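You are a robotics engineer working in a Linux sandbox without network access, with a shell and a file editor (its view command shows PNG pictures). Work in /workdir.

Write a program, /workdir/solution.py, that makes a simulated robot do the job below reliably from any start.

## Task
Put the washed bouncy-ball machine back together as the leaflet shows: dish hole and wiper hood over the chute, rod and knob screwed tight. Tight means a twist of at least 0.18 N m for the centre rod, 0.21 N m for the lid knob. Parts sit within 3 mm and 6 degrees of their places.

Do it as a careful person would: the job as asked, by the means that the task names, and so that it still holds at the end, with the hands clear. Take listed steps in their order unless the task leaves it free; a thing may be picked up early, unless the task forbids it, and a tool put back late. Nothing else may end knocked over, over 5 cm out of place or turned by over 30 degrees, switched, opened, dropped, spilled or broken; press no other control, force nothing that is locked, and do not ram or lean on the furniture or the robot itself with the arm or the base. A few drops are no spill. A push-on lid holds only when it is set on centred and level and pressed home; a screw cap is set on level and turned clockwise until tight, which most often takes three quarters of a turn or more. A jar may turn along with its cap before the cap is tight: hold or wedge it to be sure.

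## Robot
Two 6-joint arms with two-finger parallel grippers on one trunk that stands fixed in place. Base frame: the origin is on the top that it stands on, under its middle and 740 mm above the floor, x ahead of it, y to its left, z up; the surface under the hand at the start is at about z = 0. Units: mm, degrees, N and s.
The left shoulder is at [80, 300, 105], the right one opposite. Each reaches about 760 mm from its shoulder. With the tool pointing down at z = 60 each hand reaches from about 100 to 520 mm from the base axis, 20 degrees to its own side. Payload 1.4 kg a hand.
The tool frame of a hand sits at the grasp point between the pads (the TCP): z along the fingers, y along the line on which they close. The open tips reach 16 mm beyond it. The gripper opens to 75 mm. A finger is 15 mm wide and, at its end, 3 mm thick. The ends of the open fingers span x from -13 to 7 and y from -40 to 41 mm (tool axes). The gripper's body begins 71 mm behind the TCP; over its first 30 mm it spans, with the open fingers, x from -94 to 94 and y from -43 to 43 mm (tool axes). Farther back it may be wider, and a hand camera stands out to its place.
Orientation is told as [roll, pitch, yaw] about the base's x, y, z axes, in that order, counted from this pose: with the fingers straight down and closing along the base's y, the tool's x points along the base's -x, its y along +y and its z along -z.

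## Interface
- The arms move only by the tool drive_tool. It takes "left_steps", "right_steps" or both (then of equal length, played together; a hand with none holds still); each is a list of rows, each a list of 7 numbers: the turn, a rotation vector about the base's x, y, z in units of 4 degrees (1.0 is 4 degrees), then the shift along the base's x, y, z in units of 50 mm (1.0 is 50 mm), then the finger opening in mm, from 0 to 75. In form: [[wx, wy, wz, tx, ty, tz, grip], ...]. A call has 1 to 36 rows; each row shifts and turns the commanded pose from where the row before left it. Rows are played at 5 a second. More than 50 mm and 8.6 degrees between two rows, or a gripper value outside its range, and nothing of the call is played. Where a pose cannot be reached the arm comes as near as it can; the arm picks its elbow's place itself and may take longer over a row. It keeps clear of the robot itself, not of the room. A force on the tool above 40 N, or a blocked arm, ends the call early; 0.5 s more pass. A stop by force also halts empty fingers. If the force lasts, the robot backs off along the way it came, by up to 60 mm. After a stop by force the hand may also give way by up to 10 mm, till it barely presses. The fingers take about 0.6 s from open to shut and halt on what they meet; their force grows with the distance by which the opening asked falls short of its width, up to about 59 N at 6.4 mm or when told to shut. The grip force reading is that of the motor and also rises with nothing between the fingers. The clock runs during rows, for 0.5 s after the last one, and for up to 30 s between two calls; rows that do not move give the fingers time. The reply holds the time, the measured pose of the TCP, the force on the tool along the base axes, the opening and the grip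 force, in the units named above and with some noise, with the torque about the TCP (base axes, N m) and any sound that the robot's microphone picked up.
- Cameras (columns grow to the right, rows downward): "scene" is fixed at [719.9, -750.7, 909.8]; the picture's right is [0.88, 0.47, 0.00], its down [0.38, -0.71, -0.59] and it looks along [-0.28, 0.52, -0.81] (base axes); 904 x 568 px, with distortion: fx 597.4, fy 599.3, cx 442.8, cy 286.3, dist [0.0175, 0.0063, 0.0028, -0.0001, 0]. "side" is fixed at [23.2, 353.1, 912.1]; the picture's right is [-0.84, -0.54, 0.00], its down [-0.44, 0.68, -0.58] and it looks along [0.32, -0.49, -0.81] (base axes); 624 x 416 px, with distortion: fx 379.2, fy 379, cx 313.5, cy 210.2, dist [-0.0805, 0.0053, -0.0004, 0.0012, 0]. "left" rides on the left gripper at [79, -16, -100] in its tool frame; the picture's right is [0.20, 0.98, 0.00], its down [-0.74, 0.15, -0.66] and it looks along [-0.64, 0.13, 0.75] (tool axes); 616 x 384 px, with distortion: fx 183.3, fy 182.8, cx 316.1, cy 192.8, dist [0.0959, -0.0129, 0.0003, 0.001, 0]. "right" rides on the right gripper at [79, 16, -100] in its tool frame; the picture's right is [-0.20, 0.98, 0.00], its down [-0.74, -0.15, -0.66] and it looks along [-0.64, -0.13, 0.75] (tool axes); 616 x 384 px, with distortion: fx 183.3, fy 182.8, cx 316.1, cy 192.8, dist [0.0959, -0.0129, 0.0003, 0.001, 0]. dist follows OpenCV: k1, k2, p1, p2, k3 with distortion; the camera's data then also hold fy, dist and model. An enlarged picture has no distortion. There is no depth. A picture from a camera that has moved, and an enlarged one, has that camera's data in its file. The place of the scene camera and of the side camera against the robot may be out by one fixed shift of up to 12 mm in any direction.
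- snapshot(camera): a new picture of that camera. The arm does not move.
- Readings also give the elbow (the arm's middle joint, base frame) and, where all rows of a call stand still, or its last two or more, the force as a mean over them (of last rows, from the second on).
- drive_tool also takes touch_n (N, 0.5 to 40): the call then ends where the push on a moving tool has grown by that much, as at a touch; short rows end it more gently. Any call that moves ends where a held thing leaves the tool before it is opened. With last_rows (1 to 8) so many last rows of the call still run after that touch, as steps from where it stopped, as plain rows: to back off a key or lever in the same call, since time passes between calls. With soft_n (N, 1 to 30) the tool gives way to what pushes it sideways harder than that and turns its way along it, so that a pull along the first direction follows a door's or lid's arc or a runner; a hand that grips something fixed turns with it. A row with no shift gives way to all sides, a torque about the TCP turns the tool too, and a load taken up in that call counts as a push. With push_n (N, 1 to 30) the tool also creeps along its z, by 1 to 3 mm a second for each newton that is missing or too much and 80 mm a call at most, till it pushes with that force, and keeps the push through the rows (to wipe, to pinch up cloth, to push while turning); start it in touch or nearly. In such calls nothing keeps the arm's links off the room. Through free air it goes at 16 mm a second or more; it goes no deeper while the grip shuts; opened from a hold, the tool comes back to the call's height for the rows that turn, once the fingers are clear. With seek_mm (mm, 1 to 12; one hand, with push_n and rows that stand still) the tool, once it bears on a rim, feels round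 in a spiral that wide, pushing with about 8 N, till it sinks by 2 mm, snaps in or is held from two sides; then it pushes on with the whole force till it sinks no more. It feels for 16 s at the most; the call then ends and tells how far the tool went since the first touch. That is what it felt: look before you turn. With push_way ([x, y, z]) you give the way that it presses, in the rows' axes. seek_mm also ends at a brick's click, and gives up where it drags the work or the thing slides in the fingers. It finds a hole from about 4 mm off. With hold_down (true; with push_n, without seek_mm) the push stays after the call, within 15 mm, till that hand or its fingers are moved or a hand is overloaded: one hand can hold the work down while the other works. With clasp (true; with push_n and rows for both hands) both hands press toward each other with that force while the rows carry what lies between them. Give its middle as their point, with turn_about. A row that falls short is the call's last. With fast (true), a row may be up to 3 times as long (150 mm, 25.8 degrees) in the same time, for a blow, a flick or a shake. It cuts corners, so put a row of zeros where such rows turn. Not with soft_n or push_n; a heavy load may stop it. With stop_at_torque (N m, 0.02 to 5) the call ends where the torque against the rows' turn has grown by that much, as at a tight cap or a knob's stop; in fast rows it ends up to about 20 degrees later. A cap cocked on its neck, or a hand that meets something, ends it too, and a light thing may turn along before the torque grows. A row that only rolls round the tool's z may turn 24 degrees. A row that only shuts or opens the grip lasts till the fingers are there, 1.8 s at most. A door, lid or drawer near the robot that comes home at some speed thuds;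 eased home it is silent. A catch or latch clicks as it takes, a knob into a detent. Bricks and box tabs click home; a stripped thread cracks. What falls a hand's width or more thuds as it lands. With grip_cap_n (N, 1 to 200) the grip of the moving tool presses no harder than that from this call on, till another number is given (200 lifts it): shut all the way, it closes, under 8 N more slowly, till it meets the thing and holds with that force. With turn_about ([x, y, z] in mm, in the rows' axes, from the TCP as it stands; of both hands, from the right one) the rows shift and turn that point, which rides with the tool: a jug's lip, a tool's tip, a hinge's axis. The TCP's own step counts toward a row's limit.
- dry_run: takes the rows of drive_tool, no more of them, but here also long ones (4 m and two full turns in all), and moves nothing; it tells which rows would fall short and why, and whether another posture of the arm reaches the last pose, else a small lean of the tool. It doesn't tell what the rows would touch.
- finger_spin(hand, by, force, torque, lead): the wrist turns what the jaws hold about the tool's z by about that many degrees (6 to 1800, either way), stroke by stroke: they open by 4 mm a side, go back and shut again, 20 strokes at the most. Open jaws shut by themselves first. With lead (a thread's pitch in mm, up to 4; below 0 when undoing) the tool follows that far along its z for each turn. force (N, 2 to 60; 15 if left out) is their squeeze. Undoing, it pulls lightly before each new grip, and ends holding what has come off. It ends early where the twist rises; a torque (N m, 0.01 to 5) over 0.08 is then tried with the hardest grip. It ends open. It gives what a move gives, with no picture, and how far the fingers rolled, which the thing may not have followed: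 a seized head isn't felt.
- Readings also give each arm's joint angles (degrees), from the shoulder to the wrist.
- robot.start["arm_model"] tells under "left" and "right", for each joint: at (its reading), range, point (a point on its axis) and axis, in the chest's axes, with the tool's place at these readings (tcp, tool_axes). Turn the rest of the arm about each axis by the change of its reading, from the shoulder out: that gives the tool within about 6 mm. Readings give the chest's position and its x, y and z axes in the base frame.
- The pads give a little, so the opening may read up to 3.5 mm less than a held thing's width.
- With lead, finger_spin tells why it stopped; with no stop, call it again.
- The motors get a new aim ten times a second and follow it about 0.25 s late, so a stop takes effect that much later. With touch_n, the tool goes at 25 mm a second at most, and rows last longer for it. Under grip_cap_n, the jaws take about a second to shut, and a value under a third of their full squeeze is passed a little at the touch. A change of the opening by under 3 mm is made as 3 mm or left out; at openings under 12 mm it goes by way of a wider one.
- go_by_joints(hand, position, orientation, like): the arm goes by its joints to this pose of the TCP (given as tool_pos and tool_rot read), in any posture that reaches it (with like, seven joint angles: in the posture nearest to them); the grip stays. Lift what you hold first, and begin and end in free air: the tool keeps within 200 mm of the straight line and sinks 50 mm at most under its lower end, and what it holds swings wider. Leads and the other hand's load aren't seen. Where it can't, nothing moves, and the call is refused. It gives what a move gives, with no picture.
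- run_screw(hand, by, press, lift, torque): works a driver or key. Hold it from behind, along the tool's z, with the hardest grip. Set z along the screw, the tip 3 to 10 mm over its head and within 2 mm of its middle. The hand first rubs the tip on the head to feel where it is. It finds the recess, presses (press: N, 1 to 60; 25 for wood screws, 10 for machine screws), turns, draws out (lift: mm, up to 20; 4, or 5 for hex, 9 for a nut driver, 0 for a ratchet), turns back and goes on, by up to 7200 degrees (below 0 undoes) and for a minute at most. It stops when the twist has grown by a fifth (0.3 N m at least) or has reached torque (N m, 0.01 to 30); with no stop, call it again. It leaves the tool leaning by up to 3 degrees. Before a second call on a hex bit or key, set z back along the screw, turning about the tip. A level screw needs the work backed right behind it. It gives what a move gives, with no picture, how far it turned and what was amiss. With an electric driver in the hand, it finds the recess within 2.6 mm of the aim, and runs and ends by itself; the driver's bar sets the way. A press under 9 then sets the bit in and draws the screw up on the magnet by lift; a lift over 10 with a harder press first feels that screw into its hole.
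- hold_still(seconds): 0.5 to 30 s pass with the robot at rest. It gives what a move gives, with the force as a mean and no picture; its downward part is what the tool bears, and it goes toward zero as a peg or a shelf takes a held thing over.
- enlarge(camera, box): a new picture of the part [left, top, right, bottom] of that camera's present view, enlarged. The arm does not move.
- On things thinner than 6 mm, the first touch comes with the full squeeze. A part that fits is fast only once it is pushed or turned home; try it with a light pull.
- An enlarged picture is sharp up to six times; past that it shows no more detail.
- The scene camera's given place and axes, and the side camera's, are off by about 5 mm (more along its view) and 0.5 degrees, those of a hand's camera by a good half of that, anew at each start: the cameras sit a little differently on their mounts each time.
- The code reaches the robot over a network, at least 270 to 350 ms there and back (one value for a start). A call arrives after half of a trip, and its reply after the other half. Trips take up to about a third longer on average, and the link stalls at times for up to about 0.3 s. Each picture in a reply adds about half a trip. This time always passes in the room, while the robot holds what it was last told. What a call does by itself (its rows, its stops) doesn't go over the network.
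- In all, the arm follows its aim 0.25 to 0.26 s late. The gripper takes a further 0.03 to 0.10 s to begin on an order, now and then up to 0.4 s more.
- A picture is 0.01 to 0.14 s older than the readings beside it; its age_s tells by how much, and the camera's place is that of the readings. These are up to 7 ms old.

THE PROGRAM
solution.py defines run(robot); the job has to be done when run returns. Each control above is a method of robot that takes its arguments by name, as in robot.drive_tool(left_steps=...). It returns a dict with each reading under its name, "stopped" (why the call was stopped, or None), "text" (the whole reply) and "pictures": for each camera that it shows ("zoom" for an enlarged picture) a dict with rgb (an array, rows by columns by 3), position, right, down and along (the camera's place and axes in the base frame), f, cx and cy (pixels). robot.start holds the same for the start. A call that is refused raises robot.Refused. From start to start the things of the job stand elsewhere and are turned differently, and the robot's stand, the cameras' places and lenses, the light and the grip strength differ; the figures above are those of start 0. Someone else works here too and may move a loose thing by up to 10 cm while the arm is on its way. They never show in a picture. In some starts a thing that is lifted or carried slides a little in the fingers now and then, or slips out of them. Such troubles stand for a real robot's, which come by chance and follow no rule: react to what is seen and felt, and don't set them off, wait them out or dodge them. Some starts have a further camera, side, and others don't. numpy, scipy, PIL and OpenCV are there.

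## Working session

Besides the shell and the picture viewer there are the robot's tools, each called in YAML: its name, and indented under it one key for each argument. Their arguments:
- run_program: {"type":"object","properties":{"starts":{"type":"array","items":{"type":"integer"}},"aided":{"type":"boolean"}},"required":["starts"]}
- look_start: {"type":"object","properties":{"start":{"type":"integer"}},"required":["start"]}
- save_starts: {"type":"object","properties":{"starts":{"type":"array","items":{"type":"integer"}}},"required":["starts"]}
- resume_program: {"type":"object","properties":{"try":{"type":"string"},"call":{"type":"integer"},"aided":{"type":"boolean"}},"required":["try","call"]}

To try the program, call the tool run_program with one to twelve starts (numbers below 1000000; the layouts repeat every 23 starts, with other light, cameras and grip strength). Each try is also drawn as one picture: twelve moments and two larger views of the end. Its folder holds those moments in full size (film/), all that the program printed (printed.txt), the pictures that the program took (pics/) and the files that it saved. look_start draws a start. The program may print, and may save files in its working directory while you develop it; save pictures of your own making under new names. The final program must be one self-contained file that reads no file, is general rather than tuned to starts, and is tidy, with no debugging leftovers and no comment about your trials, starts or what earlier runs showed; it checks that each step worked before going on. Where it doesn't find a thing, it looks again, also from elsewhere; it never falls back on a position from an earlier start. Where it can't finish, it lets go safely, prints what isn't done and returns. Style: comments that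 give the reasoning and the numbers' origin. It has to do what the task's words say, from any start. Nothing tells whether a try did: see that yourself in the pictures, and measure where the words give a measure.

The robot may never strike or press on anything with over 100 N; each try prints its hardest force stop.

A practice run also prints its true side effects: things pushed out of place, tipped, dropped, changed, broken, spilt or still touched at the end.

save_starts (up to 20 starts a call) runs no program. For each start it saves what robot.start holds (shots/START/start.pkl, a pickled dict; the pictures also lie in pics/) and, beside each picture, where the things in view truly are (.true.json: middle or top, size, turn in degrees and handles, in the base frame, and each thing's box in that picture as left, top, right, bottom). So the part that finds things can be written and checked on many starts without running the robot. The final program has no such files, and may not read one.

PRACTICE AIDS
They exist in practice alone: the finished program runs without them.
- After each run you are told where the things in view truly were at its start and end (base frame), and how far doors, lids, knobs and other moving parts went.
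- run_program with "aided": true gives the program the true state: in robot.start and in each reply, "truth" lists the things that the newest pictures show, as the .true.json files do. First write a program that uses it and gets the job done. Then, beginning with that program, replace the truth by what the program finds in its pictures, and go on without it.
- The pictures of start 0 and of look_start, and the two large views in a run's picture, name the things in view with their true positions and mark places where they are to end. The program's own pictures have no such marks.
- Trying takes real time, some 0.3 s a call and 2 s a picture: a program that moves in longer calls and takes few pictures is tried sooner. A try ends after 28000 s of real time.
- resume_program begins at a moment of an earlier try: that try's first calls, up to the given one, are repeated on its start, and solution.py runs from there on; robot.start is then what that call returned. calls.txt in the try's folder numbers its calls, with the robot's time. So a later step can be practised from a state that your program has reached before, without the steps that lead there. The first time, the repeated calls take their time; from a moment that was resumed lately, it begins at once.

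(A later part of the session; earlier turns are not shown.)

```bash
cd /workdir; cat src/k_job.py
```

```text
# ---------------------------------------------------------------- the job

DETOUR = 4  # setting a part down on the way counts as much as a few awkward grasps
EASY = 22  # what all the carries cost at the least


class Stuck(Trouble):
    """There is no way to do a step from where things stand."""


class Job(Finder):
    def __init__(self, robot):
        super().__init__(robot)
        self.shunned = {}  # extra cost of grasps that have failed

    # ---- planning

    def stand(self, part, T, things, **way):
        space = functools.lru_cache(None)(lambda side, opening: self.space(side, opening, things))
        return Stand(part, T, {side: self.belief.linkage(side) for side in SIDES}, space, **way)

    def seat_stand(self, part, foot, things):
        return self.stand(part, foot @ part.seat, things, lift=part.over, sweep=FIRST_TURN if part.tight else 0, opening="loose")

    def lift_for(self, part):
        """How far a part has to go straight up from where it is to come free."""
        at = self.belief.pose(part.name, "foot")[:3, 3] - part.seat[:3, 3]
        top = part.over - at[2] if norm(at[:2]) < 40 else LIFT - self.belief.pose(part.name)[2, 3]
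        return max(top, 5.0)

    def grasp_costs(self, part):
        return {side: np.array([g.cost + self.shunned.get((part.name, side, i), 0) for i, g in enumerate(part.grasps)])
                for side in SIDES}

    def take_off(self, part, things):
        """Where a part stands (None if it is in the hand), and what each grasp has cost once it is lifted."""
        own = self.grasp_costs(part)
        if self.held:
            return None, {side: np.where((np.arange(len(own[side])) == self.held.g) & self.holds(side), own[side], np.inf)
                          for side in SIDES}
        here = self.stand(part, self.belief.pose(part.name), things, lift=self.lift_for(part))
        return here, {side: own[side] + cost for side, cost in here.costs().items()}

    def plan(self, part):
        """The next carry: to the seat, or first to a spot on the table from where that is easier."""
        things = self.things([part.name])
        here, before = self.take_off(part, things)
        seat = self.seat_stand(part, self.belief.pose("foot"), things)
        best, end = seat.choose(before), seat
        limit = best[0] - DETOUR if best else np.inf
        if limit > 0:
            own, ways = self.grasp_costs(part), []
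            after = {side: own[side] + cost for side, cost in seat.costs().items()}
            for cost, T in self.free_spots(part, things):
                spot = self.stand(part, T, things)
                bound = sum(min((c[side] + spot.least(side)).min() for side in SIDES) for c in (before, after))
                ways.append((cost + bound, cost, spot))
            for bound, cost, spot in sorted(ways, key=first)[:120]:
                if bound >= limit - 0.3:
                    break
                there = spot.choose(before, limit - cost)
                onward = there and spot.choose(after, limit - cost - there[0])
                if onward:
                    limit = cost + there[0] + onward[0]
                    best, end = (limit + DETOUR, *there[1:]), spot
        if best is None:
            raise Stuck("no grasp reaches both the %s and its seat" % part.name)
        return Leg(part, *best, here and here.place(*best[1:]), end.place(*best[1:]), None if end is seat else end.T)

    def to_come(self):
        return [part for part in PARTS.values() if part.name not in self.machine]

    def rehearse(self, foot):
        """What the carries to come would cost with the foot at that pose, played through on a copy."""
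        twin, total = copy.copy(self), 0.0
        twin.belief, twin.machine, twin.held = self.belief.copy(), list(self.machine), None
        twin.belief.value["foot"] = foot
        for part in self.to_come():
            try:
                total += twin.plan(part).cost
            except Stuck:
                total += 100
            twin.belief.add(part.name, raised(part.seat, -part.thread), np.eye(6), "foot")
            twin.machine.append(part.name)
        return total

    def plan_foot(self):
        """A carry of the foot to where its seats are much easier to reach, or None."""
        part, limit = PARTS["foot"], self.rehearse(self.belief.pose("foot")) - 3 * DETOUR
        if limit < EASY:
            return None
        things, ways, best = self.things(self.machine), [], None
        here, before = self.take_off(part, things)
        for cost, T in self.free_spots(part, things):
            # The seats beside the post and the highest one are the hard ones.
            for hard in (PARTS["globe"], PARTS["chute"], PARTS["cup"]):
                way = cost < np.inf and self.seat_stand(hard, T, {**things, "foot": (part.shape, T, 0)}).choose(self.grasp_costs(hard))
                cost += way[0] if way else np.inf
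            ways.append((cost + norm(T[:3, 3] - here.T[:3, 3]) / 100, T))
        tried = 0
        for cost, T in sorted(ways, key=first):
            spot = self.stand(part, T, things)
            there = cost < np.inf and tried < 6 and spot.choose(before)
            if there:
                cost, tried = there[0] + self.rehearse(T), tried + 1
                if cost < limit:
                    limit, best = cost, Leg(part, *there, here.place(*there[1:]), spot.place(*there[1:]), T)
        return best

    def plan_screw(self, part):
        """The grip for turning a screw, and the longest stroke that it allows. On a thin shaft the pads would slip."""
        thick = np.array([g.width > 20 for g in part.grasps])
        own = {side: np.where(thick, cost, np.inf) for side, cost in self.grasp_costs(part).items()}
        T, ways = raised(self.belief.pose("foot") @ part.seat, -part.thread), []
        for sweep in (120, 90, 65, 45, 30):
            stand = self.stand(part, T, self.things([part.name]), lift=part.thread, sweep=sweep)
            best = stand.choose(own)
            if best:
                ways.append((best[0] + 200 / sweep, sweep, Leg(part, *best, stand.place(*best[1:]), None, None)))
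        if not ways:
            raise Stuck("no grip can turn the " + part.name)
        return min(ways, key=first)[1:]

    def free_spots(self, part, things):
        """(cost, pose) of places to set a part down: between where things stood, so surely on the table."""
        grid = np.stack(np.meshgrid(np.arange(120, 560, 12), np.arange(-450, 451, 12), [10.0]), -1)
        room = -self.table.distance(grid) + 80
        for shape, T, pad in {**FIXTURES, **things}.values():
            room = np.minimum(room, Hull(apply(T, shape.corners) * [1, 1, 100] - 100 * UP).distance(grid) - pad)
        rim = part.shape.corners[ConvexHull(part.shape.corners[:, :2]).vertices]
        rim = np.vstack([rim + t * (np.roll(rim, 1, 0) - rim) for t in np.arange(0, 1, 4 / max(len(rim) * 0.5, 16))])
        X, spots = grid.reshape(-1, 3) * [1, 1, 0], []
        for yaw in range(0, 360 // part.fold, 30):
            under = (X[:, None] + np.vstack([[0, 0, 0], apply(flat(0, 0, 0, yaw), rim)]) - grid[0, 0, 0])[..., :2] / 12
            gap = cv2.remap(np.float32(room[..., 0]), np.float32(under), None, cv2.INTER_LINEAR, borderMode=cv2.BORDER_REPLICATE).min(1)
            gap[(self.table.distance(X) > 0) | (room.ravel() < -part.shape.low[:2].max())] = 0
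            while gap.max() > 8:
                i = gap.argmax()
                spots.append((max(0, 30 - gap[i]) / 15, flat(*X[i], yaw)))
                gap[np.linalg.norm(X - X[i], axis=1) < 60] = 0
        return spots

    # ---- picking up and setting down

    def line_up(self, side, goal, look, within):
        """Looks and corrects till the tool is at goal(), within that many mm and degrees."""
        for attempt in range(6):
            look()
            miss = twist_to(self.belief.pose(side), goal())
            if max(norm(miss[:3]), norm(miss[3:5]), abs(miss[5]) - 2) < within * (1 + attempt / 4):
                return
            # A short step sticks in the joints' friction; a hop and a slow descent don't.
            self.glide(side, raised(goal(), 7), goal(), pace=4)
        raise Trouble("the %s hand can't be lined up" % side)

    def pick(self, leg):
        part, name, side, grasp = leg.part, leg.name, leg.side, leg.grasp
        tool = lambda share: self.belief.pose(name) @ leg.take @ grasp.off(share)

        def look():
            if self.look(side, [name])[name] is False:
                raise Trouble("lost sight of the " + name)

        self.grip[side] = grasp.wide
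        self.approach(side, lambda: tool(1), name)
        self.line_up(side, lambda: tool(1), look, 2.0)
        self.glide(side, tool(0), pace=5)
        self.line_up(side, lambda: tool(0), look, 1.6)
        self.set_grip(side, 0)
        if not grasp.width - 4.5 < self.width(side) < grasp.width + 2.5:
            self.set_grip(side, grasp.wide)
            raise Trouble("missed the " + name)
        self.held, start, lift = leg, self.belief.pose(side), self.lift_for(part)
        self.belief.add(name, inv(grasp.T), np.diag(np.square([1.5, 2.5, 2.5, 1.5, 0.6, 1.5])), side)
        self.glide(side, start, raised(start, lift))
        self.look(side, [name])

    def let_go(self, opening):
        """Hands the part's weight over to what it stands on, so that the hand doesn't spring up, and opens."""
        side, self.held = self.held.side, None
        self.glide(side, self.belief.pose(side), free=False)
        self.set_grip(side, opening)

    def withdraw(self, leg):
        self.glide(leg.side, self.belief.pose(leg.side) @ inv(leg.grasp.T) @ leg.grasp.off(1), pace=6)

    def put_down(self, leg):
        name, side = leg.name, leg.side
        tool = lambda h: raised(leg.spot, h) @ leg.put @ inv(self.belief.value[name])
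        self.approach(side, lambda: tool(LIFT), None)
        self.look(side, [name])
        self.glide(side, tool(LIFT), tool(14))
        self.lower(leg, tool, 14, -12)
        T = self.belief.pose(name)
        self.let_go(leg.grasp.wide)
        self.belief.add(name, flat(*T[:2, 3], 0, yaw_of(T)), spread(0.03, 3, 5, 0.1))
        self.withdraw(leg)
        self.look(side, [name])

    # ---- putting in

    def height(self, leg, tool):
        """How far the held part is above where tool(0) would put it."""
        part = self.belief.value[leg.name]
        return ((self.belief.pose(leg.side) - tool(0)) @ part)[2, 3]

    def lower(self, leg, tool, start, end):
        """Goes down in short steps, since a soft wrist slides off what it is pressed on. Tells if it got there."""
        for h in np.linspace(start, end, int(np.ceil((start - end) / 4.5)) + 1)[1:]:
            self.move(leg.side, [self.joints(leg.side, np.array([tool(h + 2), tool(h)]))], free=False)
            if self.height(leg, tool) > h + 5:
                return False
        return True

    def sway(self, leg, T, radius, sink):
        """Circles round the tool pose T, pressing straight down just so hard that a free part would sink that far."""
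        side, part = leg.side, self.belief.value[leg.name]
        q = self.joints(side, T)
        soft = ((self.aim_for(side, q) - self.aim_for(side, q, 1.0)) @ part)[2, 3]
        t = np.arange(1, 25) / 24
        size, a = np.sin(np.pi * t), 6 * np.pi * t
        way = [twisted(T, s * np.array([0, 0, 1.5 * np.sin(0.6 * b), radius * np.cos(b), radius * np.sin(b), 0]), (T @ part)[:3, 3])
               for s, b in zip(size, a)]
        self.move(side, [[q, q], self.joints(side, np.array(way))], free=False, press=min(sink / soft, leg.part.weight + 4))

    def watch(self, leg, h, slip):
        """A look at the held part and the machine, either of which may have slipped by about that much."""
        belief, name = self.belief, leg.name
        belief.blur(name, spread(slip, slip, 0.7 * slip, 0.7 * slip))
        belief.blur("foot", spread(0.05, slip, slip, 0.05))
        seat = belief.pose("foot") @ leg.part.seat
        X = np.vstack([self.around([name], leg.side), apply(seat, leg.part.shape.corners),
                       *(seat[:3, 3] + d for d in np.vstack([np.eye(3), -np.eye(3)]) * 45)])
        there = self.look(leg.side, [name] + self.machine, X)
        if there["foot"] is False or there[name] is False:
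            raise Trouble("lost sight of the " + (name if there["foot"] else "machine"))

    def insert(self, leg):
        part, name, side = leg.part, leg.name, leg.side
        seat = lambda h: self.belief.pose("foot") @ raised(part.seat, h) @ leg.put
        tool = lambda h: seat(h) @ inv(self.belief.value[name])
        self.approach(side, lambda: tool(part.over), "foot")
        self.watch(leg, part.over, 1.0)
        self.glide(side, tool(part.over))
        for attempt in range(4):
            h = part.gates[0] + 5
            self.glide(side, tool(h + 7), tool(h), pace=6)
            self.line_up(side, lambda: tool(h), lambda: self.watch(leg, h, 0.3), 0.7)
            for goal in [gate + 5 for gate in part.gates[1:]] + [-3]:
                while not self.lower(leg, tool, h, goal) and self.height(leg, tool) > 2:
                    h = self.height(leg, tool)
                    self.sway(leg, tool(h), 3.5, 8)
                    if self.height(leg, tool) > h - 2:
                        break
                    h = self.height(leg, tool)
                h = self.height(leg, tool)
                if h > goal + 6:
                    break
                if goal < 0:
                    self.sway(leg, tool(max(h, 0)), 1.5, 14)
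                self.watch(leg, h, 0.6)
            miss = twist_to(seat(0), self.belief.pose(name))
            if norm(miss[3:5]) < 2.5 and abs(miss[5]) < 2 and norm(miss[:3]) < 3.5:
                return miss
            self.glide(side, raised(self.belief.pose(side), 6), tool(part.gates[0] + 14), pace=5, free=False)
            self.watch(leg, h, 1.5)
        raise Trouble("the %s doesn't go in" % name)

    def swing(self, side, T, axis, start, end, **options):
        """Turns the tool pose T clockwise about an upright axis, from one angle to the other."""
        angles = start + (end - start) * ease(int(abs(end - start) / 4) + 3)
        return self.move(side, [self.joints(side, np.array([twisted(T, np.r_[-a * UP, 0, 0, 0], axis) for a in angles]))],
                         free=False, **options)

    def release(self, leg):
        part, name, side = leg.part, leg.name, leg.side
        if part.tight:
            self.swing(side, self.belief.pose(side), self.belief.pose(name)[:3, 3], 0, FIRST_TURN, press=part.weight + 1)
        self.belief.attach(name, "foot")
        self.let_go(leg.grasp.loose)
        self.belief.blur(name, spread(1.2, 1.5, 0.8, 1))
        self.machine.append(name)
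        self.withdraw(leg)
        self.rise(side, name)
        for camera in self.cameras(side):
            if self.in_sight(camera, [name]) > 30 and self.look(camera, self.machine)[name] and self.seated(part):
                return
        self.machine.remove(name)
        self.belief.attach(name, None)
        raise Trouble("the %s didn't stay in its place" % name)

    def seated(self, part):
        """Is it within the task's 3 mm and 6 degrees, with something to spare for the error of looking?"""
        miss = twist_to(part.seat, self.belief.pose(part.name, "foot"))
        return (norm(miss[3:5]) < 2.5 and abs(miss[5]) < 2.2 and norm(miss[:2]) < 3.5
                and (part.fold == ROUND or abs(wrap(yaw_of(self.belief.pose(part.name, "foot")), 360 / part.fold)) < 5))

    # ---- screwing

    def tighten(self, leg, sweep):
        part, name, side, grasp = leg.part, leg.name, leg.side, leg.grasp
        axis = lambda: self.belief.pose(name)[:3, 3]
        tool = lambda share=0: pose(self.belief.pose("foot")[:3, :3], axis()) @ leg.take @ grasp.off(share)

        def look():
            self.belief.blur(name, spread(0.05, 0, 0.05, 0.4))
            self.belief.blur("foot", spread(0.02, 0.5, 0.3, 0.02))
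            if self.look(side, self.machine, axis() + 70 * np.vstack([np.eye(3), -np.eye(3)]))["foot"] is False:
                raise Trouble("lost sight of the machine")

        self.grip[side] = grasp.wide
        self.approach(side, lambda: tool(1), "foot")
        self.line_up(side, lambda: tool(1), look, 2.0)
        self.glide(side, tool(), pace=5)
        self.line_up(side, tool, look, 1.5)
        firm = 0
        for turned in range(0, int(360 * (part.thread + 2) / PITCH), sweep):
            self.set_grip(side, 0)
            if abs(self.width(side) - grasp.width) > 4:
                raise Trouble("missed the " + name)
            # Near the thread's end the twist is read every few degrees. It reads up to 0.13 N m of mere friction.
            left = min(self.belief.value[name][2, 3] - part.seat[2, 3], -PITCH * turned / 360) + part.thread
            marks = np.linspace(0, sweep, 2 if left > 1.5 else sweep // 15 + 1)
            for start, end in zip(marks, marks[1:]):
                stopped = self.swing(side, tool(), axis(), start, end, stop_at_torque=0.6)
                firm += self.wrench(side)[2] > part.tight + 0.13 or (left < 1.5 and "torque" in str(stopped))
                if stopped or firm == 3:
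                    break
            self.set_grip(side, grasp.wide)
            self.swing(side, tool(), axis(), yaw_of(tool() @ inv(self.belief.pose(side))), 0)
            look()
            if firm == 3:
                self.withdraw(leg)
                return
        raise Trouble("the %s doesn't get tight" % name)

    # ---- the steps, and what to do after a mishap

    def back_out(self, leg):
        """Takes the hand, with its load if it still has one, away from what it was working on."""
        name, side = leg.name, leg.side
        if self.held and self.width(side) < max(0.7, leg.grasp.width - 5):
            self.held = None
            self.forget(name)
        if self.held:
            self.glide(side, raised(self.belief.pose(side), self.lift_for(leg.part)), pace=5, free=False)
        else:
            if self.grip[side] == 0:
                self.set_grip(side, leg.grasp.loose)
            if self.space(side, self.grip[side]).gap(self.belief.q[side]) < 15:
                self.withdraw(leg)

    def recover(self, leg):
        name, side = leg.name, leg.side
        self.shunned[name, side, leg.g] = self.shunned.get((name, side, leg.g), 0) + 2
        for step in (lambda: self.back_out(leg), lambda: self.rise(side)):
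            with contextlib.suppress(Trouble):
                step()
        if self.held:
            self.jolt(self.belief, name, 2)
            self.look(side, [name])
        elif name not in self.machine and not (name in self.belief.shapes and self.confirm(side, name)):
            self.find(name)
        if self.confirm(side, "foot") is False:
            self.find("foot")

    def install(self, part):
        """Carries a part to its seat and, if it is a screw, tightens it."""
        mishaps = 0
        for _ in range(30):
            sweep, leg = self.plan_screw(part) if part.name in self.machine else (0, self.plan(part))
            try:
                self.park(SIDES[leg.side == "left"])
                if sweep:
                    return self.tighten(leg, sweep)
                if not self.held:
                    self.pick(leg)
                self.held = leg
                if leg.spot is not None:
                    self.put_down(leg)
                    continue
                self.insert(leg)
                self.release(leg)
                if not part.tight:
                    return
            except Moved:
                pass
            except Trouble:
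                mishaps += 1
                if mishaps > 8:
                    raise
                self.recover(leg)
        raise Trouble("the %s never gets to its place" % part.name)
```

```bash
cd /workdir; cat src/j_room.py src/jj_find.py
```

```text
# ---------------------------------------------------------------- looking and moving about

SEEN, SURE = 0.43, 0.75  # share of edges found: chance gives up to about 0.4, a true fit 0.5 to 0.95
SHIFT = 100  # mm by which someone may move a thing


PARKED, PEERING = (-25, 68, 80), (-15, 82, 84)  # shoulder, elbow and wrist: out of the way, and looking at the table


def folded(side, outward=55, roll=0, bends=PARKED):
    """An arm folded up high over its base, turned that far toward its own side."""
    sign = 1.0 if side == "left" else -1.0
    return np.array([sign * outward, *bends, 0, sign * roll])


class Scout(Rig):
    def __init__(self, robot):
        super().__init__(robot)
        self.machine = ["foot"]

    def group(self, name):
        """The things that move with this one."""
        return list(self.machine) if name in self.machine else [name]

    def envelope(self, name):
        """Corners of the hull round a thing and all that moves with it, in its own frame."""
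        X = np.vstack([SHAPES[name].corners] + [apply(self.belief.value[n], SHAPES[n].corners) for n in self.group(name)[1:]])
        return X[ConvexHull(X).vertices]

    def loose(self):
        """What stands on the table; the foot stands for all that is on it."""
        return [n for n in self.belief.shapes if self.belief.parent[n] is None]

    def note_table(self):
        """Whatever lies between the things and the robot's bases is surely table."""
        X = np.vstack([apply(self.belief.pose(n), SHAPES[n].corners) for n in self.loose()] + list(BASE.values()))
        self.table = Hull([(x, y, z) for x, y, _ in X for z in (-100, 100)])

    def around(self, names, camera):
        """Points round these things, as far out as they may be off."""
        belief = self.belief
        doubt = max(np.sqrt(np.trace(belief.cov(n, camera + " eye")[3:, 3:])) for n in names)
        X = np.vstack([apply(belief.pose(n), belief.shapes[n].corners) for n in names])
        return np.vstack([X + d for d in np.vstack([np.eye(3), -np.eye(3)]) * (3 + 2 * doubt)])

    def judge(self, belief, view, names):
        """The belief fitted to a picture, and the share of each thing's edges that the picture bears out."""
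        trial, sights = belief.fitted([view], names)
        scores = {}
        for name in names:
            # The machine is judged as a whole, since most of its parts show little.
            mine = [s for s in sights if s.thing in (self.group(name) if name == "foot" else [name])]
            count = sum(len(s.pts) for s in mine)
            if count > 25:
                # Glass shows only some of its edges, by chance as well as in a true fit.
                scores[name] = sum(len(s.pts) * s.match for s in mine) / count * (1.4 if belief.shapes[name].clear else 1)
        return trial, scores

    def jolt(self, belief, name, size=1):
        """Allows for a slide between the pads, or for a nudge on the table."""
        side = belief.parent[name]
        R = axes_of(belief.pose(side))
        belief.blur(name, size ** 2 * (R @ np.diag(np.square([1, 5, 2, 7, 0.3, 7])) @ R.T if side else spread(0.03, 4, 4, 0.1)))

    def forget(self, name):
        self.belief.attach(name, None)
        self.belief.shapes.pop(name, None)

    def see(self, view, names, keep=True):
        """Fits things to a picture. Those that it doesn't bear out are left as they were.

        Tells for each whether it is there, or None where too little of it is in sight.
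        """
        for name in set(names) - set(SIDES):
            self.belief.blur(name, spread(0.03, 0.08, 0.08, 0.03))
        trial, scores = self.judge(self.belief, view, names)
        weak = [n for n in scores if scores[n] < SURE and n in PARTS and self.belief.parent[n] != "foot"]
        if weak and keep:
            shaken = self.belief.copy()
            for name in weak:
                self.jolt(shaken, name)
            second = self.judge(shaken, view, names)[1]
            weak = [n for n in weak if second.get(n, 0) > max(SEEN, scores[n] + 0.06)]
            for name in weak:
                self.jolt(self.belief, name)
            if weak:
                trial, scores = self.judge(self.belief, view, names)
        there = {n: bool(scores[n] > SEEN) if n in scores else None for n in names}
        if keep:
            right = [n for n in names if there[n] and not (n in self.machine and there.get("foot") is False)]
            if right:
                self.belief = trial if False not in there.values() else self.belief.fitted([view], right)[0]
        return there

    def look(self, camera, names, X=None):
        return self.see(self.photo(camera, self.around(names, camera) if X is None else X), names)

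    def cameras(self, side=None):
        """This hand's camera first, then the fixed ones; a parked hand looks away from the work."""
        cameras = [camera for camera in self.lenses if camera not in SIDES or not self.parked(camera)]
        return sorted(cameras, key=lambda camera: (camera != side, camera in SIDES))

    def in_sight(self, camera, name):
        """The share of a thing that a camera could see now."""
        return self.belief.in_view(self.masked(View(camera + " eye", self.lenses[camera])), self.group(name))

    def space(self, side, opening, things=None):
        """The room for an arm and its load; with things given, for a bare arm among those alone."""
        belief, mate = self.belief, SIDES[side == "left"]
        if things is not None:
            return Space(belief.linkage(side), things, opening)
        load = (self.held.part.shape, belief.value[self.held.name]) if self.holds(side) else None
        return Space(belief.linkage(side), self.things(), opening, arm_balls(mate, self.frames(mate)), load)

    def things(self, without=()):
        belief = self.belief
        things = {n: (shape, belief.pose(n), 0 if n in self.machine else 2 if n in PARTS else 4)
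                  for n, shape in belief.shapes.items() if n not in (*SIDES, *without) and belief.parent[n] not in SIDES}
        if "leaflet" in things:
            things["wall"] = (WALL, belief.pose("leaflet"), 0)
        return things

    def wary_space(self, side):
        """The room that is left wherever a part may have been moved to meanwhile."""
        space = self.space(side, self.grip[side] or self.width(side))
        for name in set(self.loose()) & set(PARTS):
            X = self.envelope(name)
            zone = pillar(round(np.hypot(*X[:, :2].T).max() + SHIFT, -1), round(X[:, 2].max(), -1))
            space.things[name + " zone"] = (zone, flat(*self.belief.pose(name)[:2, 3]), -10)
        if not set(PARTS) <= set(self.belief.shapes):
            space.things["unknown zone"] = (pillar(1000, SHAPES["foot"].high[2]), np.eye(4), 0)
        return space

    def travel(self, side, q, wary=False):
        if np.abs(q - self.belief.q[side]).max() < 1:
            return
        near = self.space(side, self.grip[side] or self.width(side))
        for space, keep in [(self.wary_space(side), 20)] * wary + [(near, 25), (near, 10)]:
            corners = space.route(self.belief.q[side], q, self.rng, keep)
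            if corners is not None:
                stopped = self.follow(side, corners)
                if stopped:
                    raise Trouble("the %s arm was stopped on its way: %s" % (side, stopped))
                return
        raise Trouble("no free way for the %s arm" % side)

    def above(self, side, T, target=None):
        """Joint angles of a safe pose over T, if possible with the target well inside the hand's picture."""
        out = unit((T[:3, 3] - BASE[side]) * [1, 1, 0])
        # High up, the arm can only point outward.
        moves = np.array([(up, lean, back) for up in range(0, 320, 20) for lean in range(-40, 61, 10)
                          for back in range(-80, 241, 40)], float)
        poses = np.array([twisted(T, np.r_[np.cross(out, UP) * lean, UP * up - out * back]) for up, lean, back in moves])
        cost = np.abs(moves) @ [1, 2, 1.2]
        if target is not None:
            eyes = poses @ self.belief.value[side + " eye"]
            x = np.einsum("nij,ni->nj", eyes[:, :3, :3], target - eyes[:, :3, 3])
            cost += 15 * np.maximum(0, np.degrees(np.arctan2(np.abs(x[:, :2]), x[:, 2:])) - [45, 32]).sum(1)
        q, room = self.belief.linkage(side).joints(poses[np.argsort(cost)])
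        space, q = self.wary_space(side), q[room > 6]
        for i in range(0, len(q), 30):
            free = np.flatnonzero(space.gap(q[i:i + 30]) > 22)
            if len(free):
                return q[i + free[0]]
        return None

    def rise(self, side, name=None):
        q = self.above(side, self.belief.pose(side), name and self.belief.pose(name)[:3, 3])
        if q is not None:
            self.travel(side, q)

    def wake(self):
        """Nothing is known of the table yet, so the hands first go straight up, above all but the leaflet."""
        for side in SIDES:
            T = self.belief.pose(side)
            out = unit((T[:3, 3] - BASE[side]) * [1, 1, 0])
            self.glide(side, twisted(T, np.r_[np.cross(out, UP) * 35, UP * (250 - T[2, 3])]), pace=15)
            self.follow(side, [self.belief.q[side], folded(side)])

    def parked(self, side):
        return np.abs(self.belief.q[side] - folded(side)).max() < 5

    def park(self, side):
        if not self.parked(side):
            self.rise(side)
            self.travel(side, folded(side), wary=True)


# ---------------------------------------------------------------- finding things

# Colours as ranges of log(red / green), log(blue / green) and log brightness, each counted from the
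# table's in the same camera, which takes out its colour cast. Measured on known parts in many pictures.
RED, STEEL = ((0.45, 3), (-0.25, 0.2), (-3, 1)), ((-0.06, 0.19), (-0.05, 0.2), (-0.95, 1))
TABLE = ((-0.04, 0.04), (-0.04, 0.04), (-0.3, 0.3))
COLOURS = {  # in the order of the search: the plain ones first, which then hide no others
    "wheel": ((-3, -0.2), (0.35, 3), (-3, 1)),
    "jar": ((0.1, 0.5), (-4, -1.15), (-1.5, 1)),
    "leaflet": ((0.1, 0.2), (0.015, 0.11), (-0.12, 1)),
    "body": RED, "lid": RED,
    "foot": ((0.04, 0.2), (0.03, 0.2), (-2, -0.55)),
    "dish": ((0.1, 0.22), (-0.08, 0.05), (-0.4, 1)),
    "wiper": ((0.47, 1.1), (-3, -0.3), (-3, 1)),
    "cup": ((-3, -0.2), (-3, -0.15), (-3, -0.3)),
    "knob": ((0.13, 0.44), (-1.15, -0.35), (-1.1, 0)),
    "globe": ((-0.12, -0.02), (0.03, 0.15), (-0.45, 0.05)),
    "mechanism": STEEL, "chute": STEEL, "rod": STEEL,
}
FOUND = 0.5  # share of edges that a thing must show when nothing else says that it is there
LOOKS = ((-65, 40), (-25, -60), (-55, 80), (0, 80), (30, -80), (55, 40))  # first and last joint: they cover the table
UNSURE = spread(0.03, 30, 100, 0.1)  # upright on the table, but anywhere


@functools.lru_cache(None)
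def core(name):
    """Points inside the coloured part of a thing; of the jar that is the lid alone."""
    shape = SHAPES[name]
    X = np.random.default_rng(0).uniform(shape.low, shape.high, (12000, 3))
    return X[(shape.distance(X) < 0) & (X[:, 2] > (110 if name == "jar" else 0))][:50]


def whole_turn(name):
    """Degrees after which a thing looks the same again."""
    return 360 // (PARTS[name].fold if name in PARTS else ROUND if name == "jar" else 1)


def spun(name, T, yaw):
    return twisted(T, np.r_[UP * yaw, 0, 0, 0], apply(T, SHAPES[name].middle))


def first(items):
    return items[0]


def sample(field, uv):
    flat_uv = uv.reshape(-1, uv.shape[-2], 2).astype(np.float32)
    values = [cv2.remap(field, flat_uv[i:i + 30000], None, cv2.INTER_NEAREST) for i in range(0, len(flat_uv), 30000)]
    return np.vstack(values).reshape(uv.shape[:-1])


class Finder(Scout):
    def __init__(self, robot):
        super().__init__(robot)
        self.green = {}  # for each camera: how many pixels of table it was taken from, and the table's colour
        self.lead = {}  # for each part: by how much its way round has fitted better than any other

    def tints(self, view):
        """Each pixel's colour, counted from the table's, and which pixels the robot leaves free."""
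        level = np.log(view.smooth - 13)
        tints = np.dstack([level[..., 0] - level[..., 1], level[..., 2] - level[..., 1], level.mean(-1)])
        uv = np.stack(np.meshgrid(*[np.arange(2, n, 4) for n in view.size]), -1)
        X = view.on_level(uv, 0)
        free = ~behind_balls(X.reshape(-1, 3), view.T[:3, 3], view.arms + [0, 0, 0, 3]).reshape(X.shape[:2])
        # Right before the robot, nearly all that is greenish is table.
        some = tints[2::4, 2::4]
        green = some[free & (np.abs(X[..., :2] - [330, 0]) < [200, 330]).all(-1) & (np.abs(some[..., :2].sum(-1) + 0.3) < 0.12)]
        if len(green) > self.green.get(view.camera, (30,))[0]:
            self.green[view.camera] = len(green), np.median(green, 0)
        free = cv2.resize(free.astype(np.uint8), tuple(view.size), interpolation=cv2.INTER_NEAREST)
        return tints - self.green.get(view.camera, (0, np.inf))[1], free

    def colour_maps(self, view, group):
        """What each pixel says for being inside a thing, and for being just outside it; 0 where it is hidden."""
        tints, free = self.tints(view)
        for name, shape in self.belief.shapes.items():
            for solid in shape.solids * (name not in group):
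                uv, depth = view.project(apply(self.belief.pose(name), solid.tris.reshape(-1, 3)))
                if depth.min() > 5:
                    hull = cv2.convexHull(np.round(uv).astype(np.int32))
                    cv2.polylines(cv2.fillConvexPoly(free, hull, 0), [hull], True, 0, 3)
        within = lambda ranges: cv2.inRange(tints, *zip(*np.array(ranges, float).tolist())) > 0
        table = within(TABLE)
        mine = np.any([within(COLOURS[n]) for n in group], 0) & ~table
        if group == ["leaflet"]:  # its print counts as paper
            paper = mine.astype(np.uint8) * free
            for outline in cv2.findContours(paper, cv2.RETR_EXTERNAL, cv2.CHAIN_APPROX_SIMPLE)[0]:
                cv2.fillConvexPoly(paper, cv2.convexHull(outline), 1)
            mine = (paper > 0) & ~table
        return np.float32(free * (2.0 * mine - 1)), np.float32(free * (1.0 * table - mine))

    def likely_places(self, view, name):
        """Poses on the table at which a picture shows a thing's colour in its outline, and table round it."""
        group = self.group(name)
        inside, outside = self.colour_maps(view, group)
        inner = np.vstack([core(name)] + [apply(self.belief.value[n], core(n)) for n in group[1:]])[::len(group)]
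        corners = self.envelope(name)
        corners = corners[::len(corners) // 48 + 1]
        step = np.clip(np.ptp(corners[:, :2], axis=0).max() / 12, 4, 20)
        P = np.stack(np.meshgrid(np.arange(-100, 900, step), np.arange(-800, 800, step), [0.0]), -1).reshape(-1, 1, 3)
        P = P[(sample(inside, view.project(P + inner[:12] * [0.3, 0.3, 1])[0]) > 0).mean(1) > 0.15]
        if len(P) == 0:
            return []
        ways, scores = unit(ring(4, 0)[0][:, :2]), []
        yaws = range(0, whole_turn(name), 30 if step < 20 else 15)
        for yaw in yaws:
            uv, depth = view.project(P + apply(flat(0, 0, 0, yaw), corners))
            rim = np.take_along_axis(uv, np.einsum("nik,jk->nji", uv, ways).argmax(-1)[..., None], 1)
            rim += ways * (2 + 1.2 * step * view.f / depth.mean(1))[:, None, None]
            rim = np.concatenate([rim, (rim + np.roll(rim, 1, 1)) / 2], 1)
            within = sample(inside, view.project(P + apply(flat(0, 0, 0, yaw), inner))[0])
            beside = sample(outside, rim).mean(1)
            # The leaflet faces the robot; other tables have leaflets too, but they are not green.
            facing = unit(P[:, 0]) @ flat(0, 0, 0, yaw)[:3, 1] > 0.3 if name == "leaflet" else True
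            scores.append((within.mean(1) + beside) * (beside > 0.05) * facing)
        scores, places = np.array(scores), []
        while scores.max() > 0.3 and len(places) < 3:
            k, i = np.unravel_index(scores.argmax(), scores.shape)
            places.append(flat(*P[i, 0], yaws[k]))
            scores[:, np.linalg.norm(P[:, 0] - P[i, 0], axis=1) < 30 + 6 * step] = 0
        return places

    def placed(self, name, T):
        belief = self.belief.copy()
        belief.add(name, T, UNSURE)
        belief.shapes[name] = SHAPES[name]
        return belief

    def try_out(self, view, name, guess):
        """The score and the belief after fitting a thing afresh from a guess."""
        belief = self.placed(name, guess)
        # A guess tells in which direction the thing lies from the camera, but hardly how far off.
        ray = guess[:3, 3] - belief.pose(view.camera)[:3, 3]
        cov = spread(5, 5, 2, 2) + block_diag(np.zeros((3, 3)), 0.01 * np.outer(ray, ray))
        belief.learn(Tie(name, view.camera, belief.pose(name, view.camera), cov))
        trial, scores = self.judge(belief, view, self.group(name))
        # A few edges fit anywhere, so a good part of the thing has to be in sight.
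        return scores.get(name, 0) * min(1, trial.in_view(view, self.group(name)) / 0.6), trial

    def quarters(self, view, name, T):
        """Fits of a part at T and turned by quarters; some show their way round only by a hole or a slot."""
        yaws = range(0, whole_turn(name) if name in PARTS else 1, 90)
        return [self.try_out(view, name, spun(name, T, yaw)) for yaw in yaws]

    def identify(self, view, name, T, reach):
        """Tries a thing every way round within reach of T. The best fit: its score and its belief."""
        grid = np.linspace(-reach, reach, 21)
        shifts, guesses = np.stack(np.meshgrid(grid, grid, [0.0]), -1).reshape(-1, 1, 3), []
        for yaw in range(0, whole_turn(name), 15) if name != "leaflet" else range(-12, 13, 3):
            guess = spun(name, T, yaw)
            X, normal = self.placed(name, guess).lines(view, self.group(name))
            if len(X) > 20:
                px = view.f / np.median(view.project(X)[1])
                scores = view.agreement(X + shifts, normal, max(reach / 10, 0.035 * SHAPES[name].radius) * px)
                guesses.append((-scores.max(), yaw, shifted(guess, shifts[scores.argmax(), 0])))
        fits = {}
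        for _, yaw, guess in sorted(guesses, key=lambda guess: guess[:2]):
            if len(fits) < 3 and all(abs(wrap(yaw - other, whole_turn(name))) > 25 for other in fits):
                fits[yaw] = self.try_out(view, name, guess)
        best = max(fits.values(), key=first, default=(0, None))
        return max([best] + self.quarters(view, name, best[1].pose(name)), key=first) if best[0] > 0.35 else best

    def spot(self, camera, names):
        """Looks for these things with one camera. Returns those that it didn't find."""
        whole, missing = self.photo(camera), list(names)
        # The things that are known tell how the camera truly stands; the plainest go first.
        known = sorted(set(self.loose()) - set(names), key=lambda n: (
            -self.belief.in_view(whole, [n]) * min(SHAPES[n].radius, 70) * (n in PARTS and n != "globe"), n))
        self.see(whole, [n for name in known for n in self.group(name)])
        for name in names:
            for T in self.likely_places(self.masked(whole), name) if name in missing else []:
                corners, reach = self.envelope(name), 12 + 0.15 * SHAPES[name].radius
                X = apply(T, ring(np.hypot(*corners[:, :2].T).max() + reach, 0)[0])
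                view = self.photo(camera, np.vstack([X, X + UP * corners[:, 2].max()]))
                # Parts of one colour are told apart by their edges.
                score, belief, best = max(((*self.identify(self.masked(view), n, T, reach), n)
                                           for n in missing if COLOURS[n] == COLOURS[name]), key=first)
                if score > FOUND + 0.18 * (best == "leaflet"):  # its long edges fit even when it is slid along them
                    self.belief, self.lead[best] = belief, 0.0
                    missing.remove(best)
                if name not in missing:
                    break
        return missing

    def vantages(self, side=None):
        """Yields the cameras as they stand, and again each time that a free arm has gone to another look."""
        yield from self.cameras(side)
        for count, look in enumerate(LOOKS):
            for side, mate in (SIDES, SIDES[::-1]):
                with contextlib.suppress(Trouble):
                    if not self.holds(side):
                        if not self.holds(mate):
                            self.park(mate)
                        self.rise(side)
                        self.travel(side, folded(side, *look, PEERING), wary=True)
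                        yield from self.cameras(side)[:3 if count < 2 else 1]

    def survey(self):
        """Finds everything. The first looks are taken anyway, since they teach how each arm is bent."""
        self.wake()
        for side in SIDES:
            self.look(side, [side])
        missing, looks = list(COLOURS), 0
        for camera in self.vantages():
            looks += camera in SIDES
            if missing or camera in SIDES:
                missing = self.spot(camera, missing)
            if not missing and looks >= 4:
                break
        lost = [name for name in missing if name in PARTS]
        if lost:
            raise Trouble("can't find the " + ", ".join(lost))
        self.note_table()

    def find(self, side, name):
        for camera in self.vantages(side):
            if not self.spot(camera, [name]):
                return
        raise Trouble("can't find the " + name)

    def confirm(self, side, name):
        """Is the thing where it is thought to be? Asks one camera after the other."""
        group = self.group(name)
        for camera in self.cameras(side):
            if self.in_sight(camera, name) > 0.35:
                view = self.photo(camera, self.around(group, camera))
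                there = self.see(view, group)[group[0]]
                if there and len(group) == 1:
                    self.check_way_round(view, name)
                if there is not None:
                    return there
        return None

    def check_way_round(self, view, name):
        """Keeps count of how much better a part fits as it is than turned by quarters, and turns it if it doesn't."""
        if whole_turn(name) > 90 and self.lead.get(name, 1) < 0.1:
            fits = self.quarters(view, name, self.belief.pose(name))
            score, belief = max(fits[1:], key=first)
            self.lead[name] += fits[0][0] - score
            if self.lead[name] < -0.005:
                self.belief, self.lead[name] = belief, -self.lead[name]

    def look_round(self, side, name, near):
        """Checks a thing and those near a point, and finds again what isn't there. Moved, if any is elsewhere."""
        names = [n for n in self.loose() if n in PARTS and (n == name or norm((self.belief.pose(n)[:3, 3] - near)[:2]) < 330)]
        before = {n: self.belief.pose(n) for n in names}
        doubtful = [n for n in names if n == name and self.confirm(side, n) is False]
        if not doubtful and set(names) - {name}:
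            there = self.see(self.photo(side), [n for n in names for n in self.group(n)], keep=False)
            doubtful = [n for n in names if n != name and there[n] is False and self.confirm(side, n) is False]
        for n in doubtful:
            self.find(side, n)
        for n in names:
            moved = twist_to(before[n], self.belief.pose(n))
            if norm(moved[3:]) > 12 or abs(moved[2]) > 10:
                raise Moved(n)

    def approach(self, side, goal, name):
        """Crosses high over the table, makes sure that nothing has moved, and only then goes down."""
        target = self.belief.pose(name)[:3, 3] if name else goal()[:3, 3] * [1, 1, 0]
        lookout = self.above(side, goal(), target)
        self.rise(side)
        if lookout is not None:
            self.travel(side, lookout, wary=True)
        self.look_round(side, name, target)
        self.park(SIDES[side == "left"])
        self.travel(side, self.joints(side, goal()))
```

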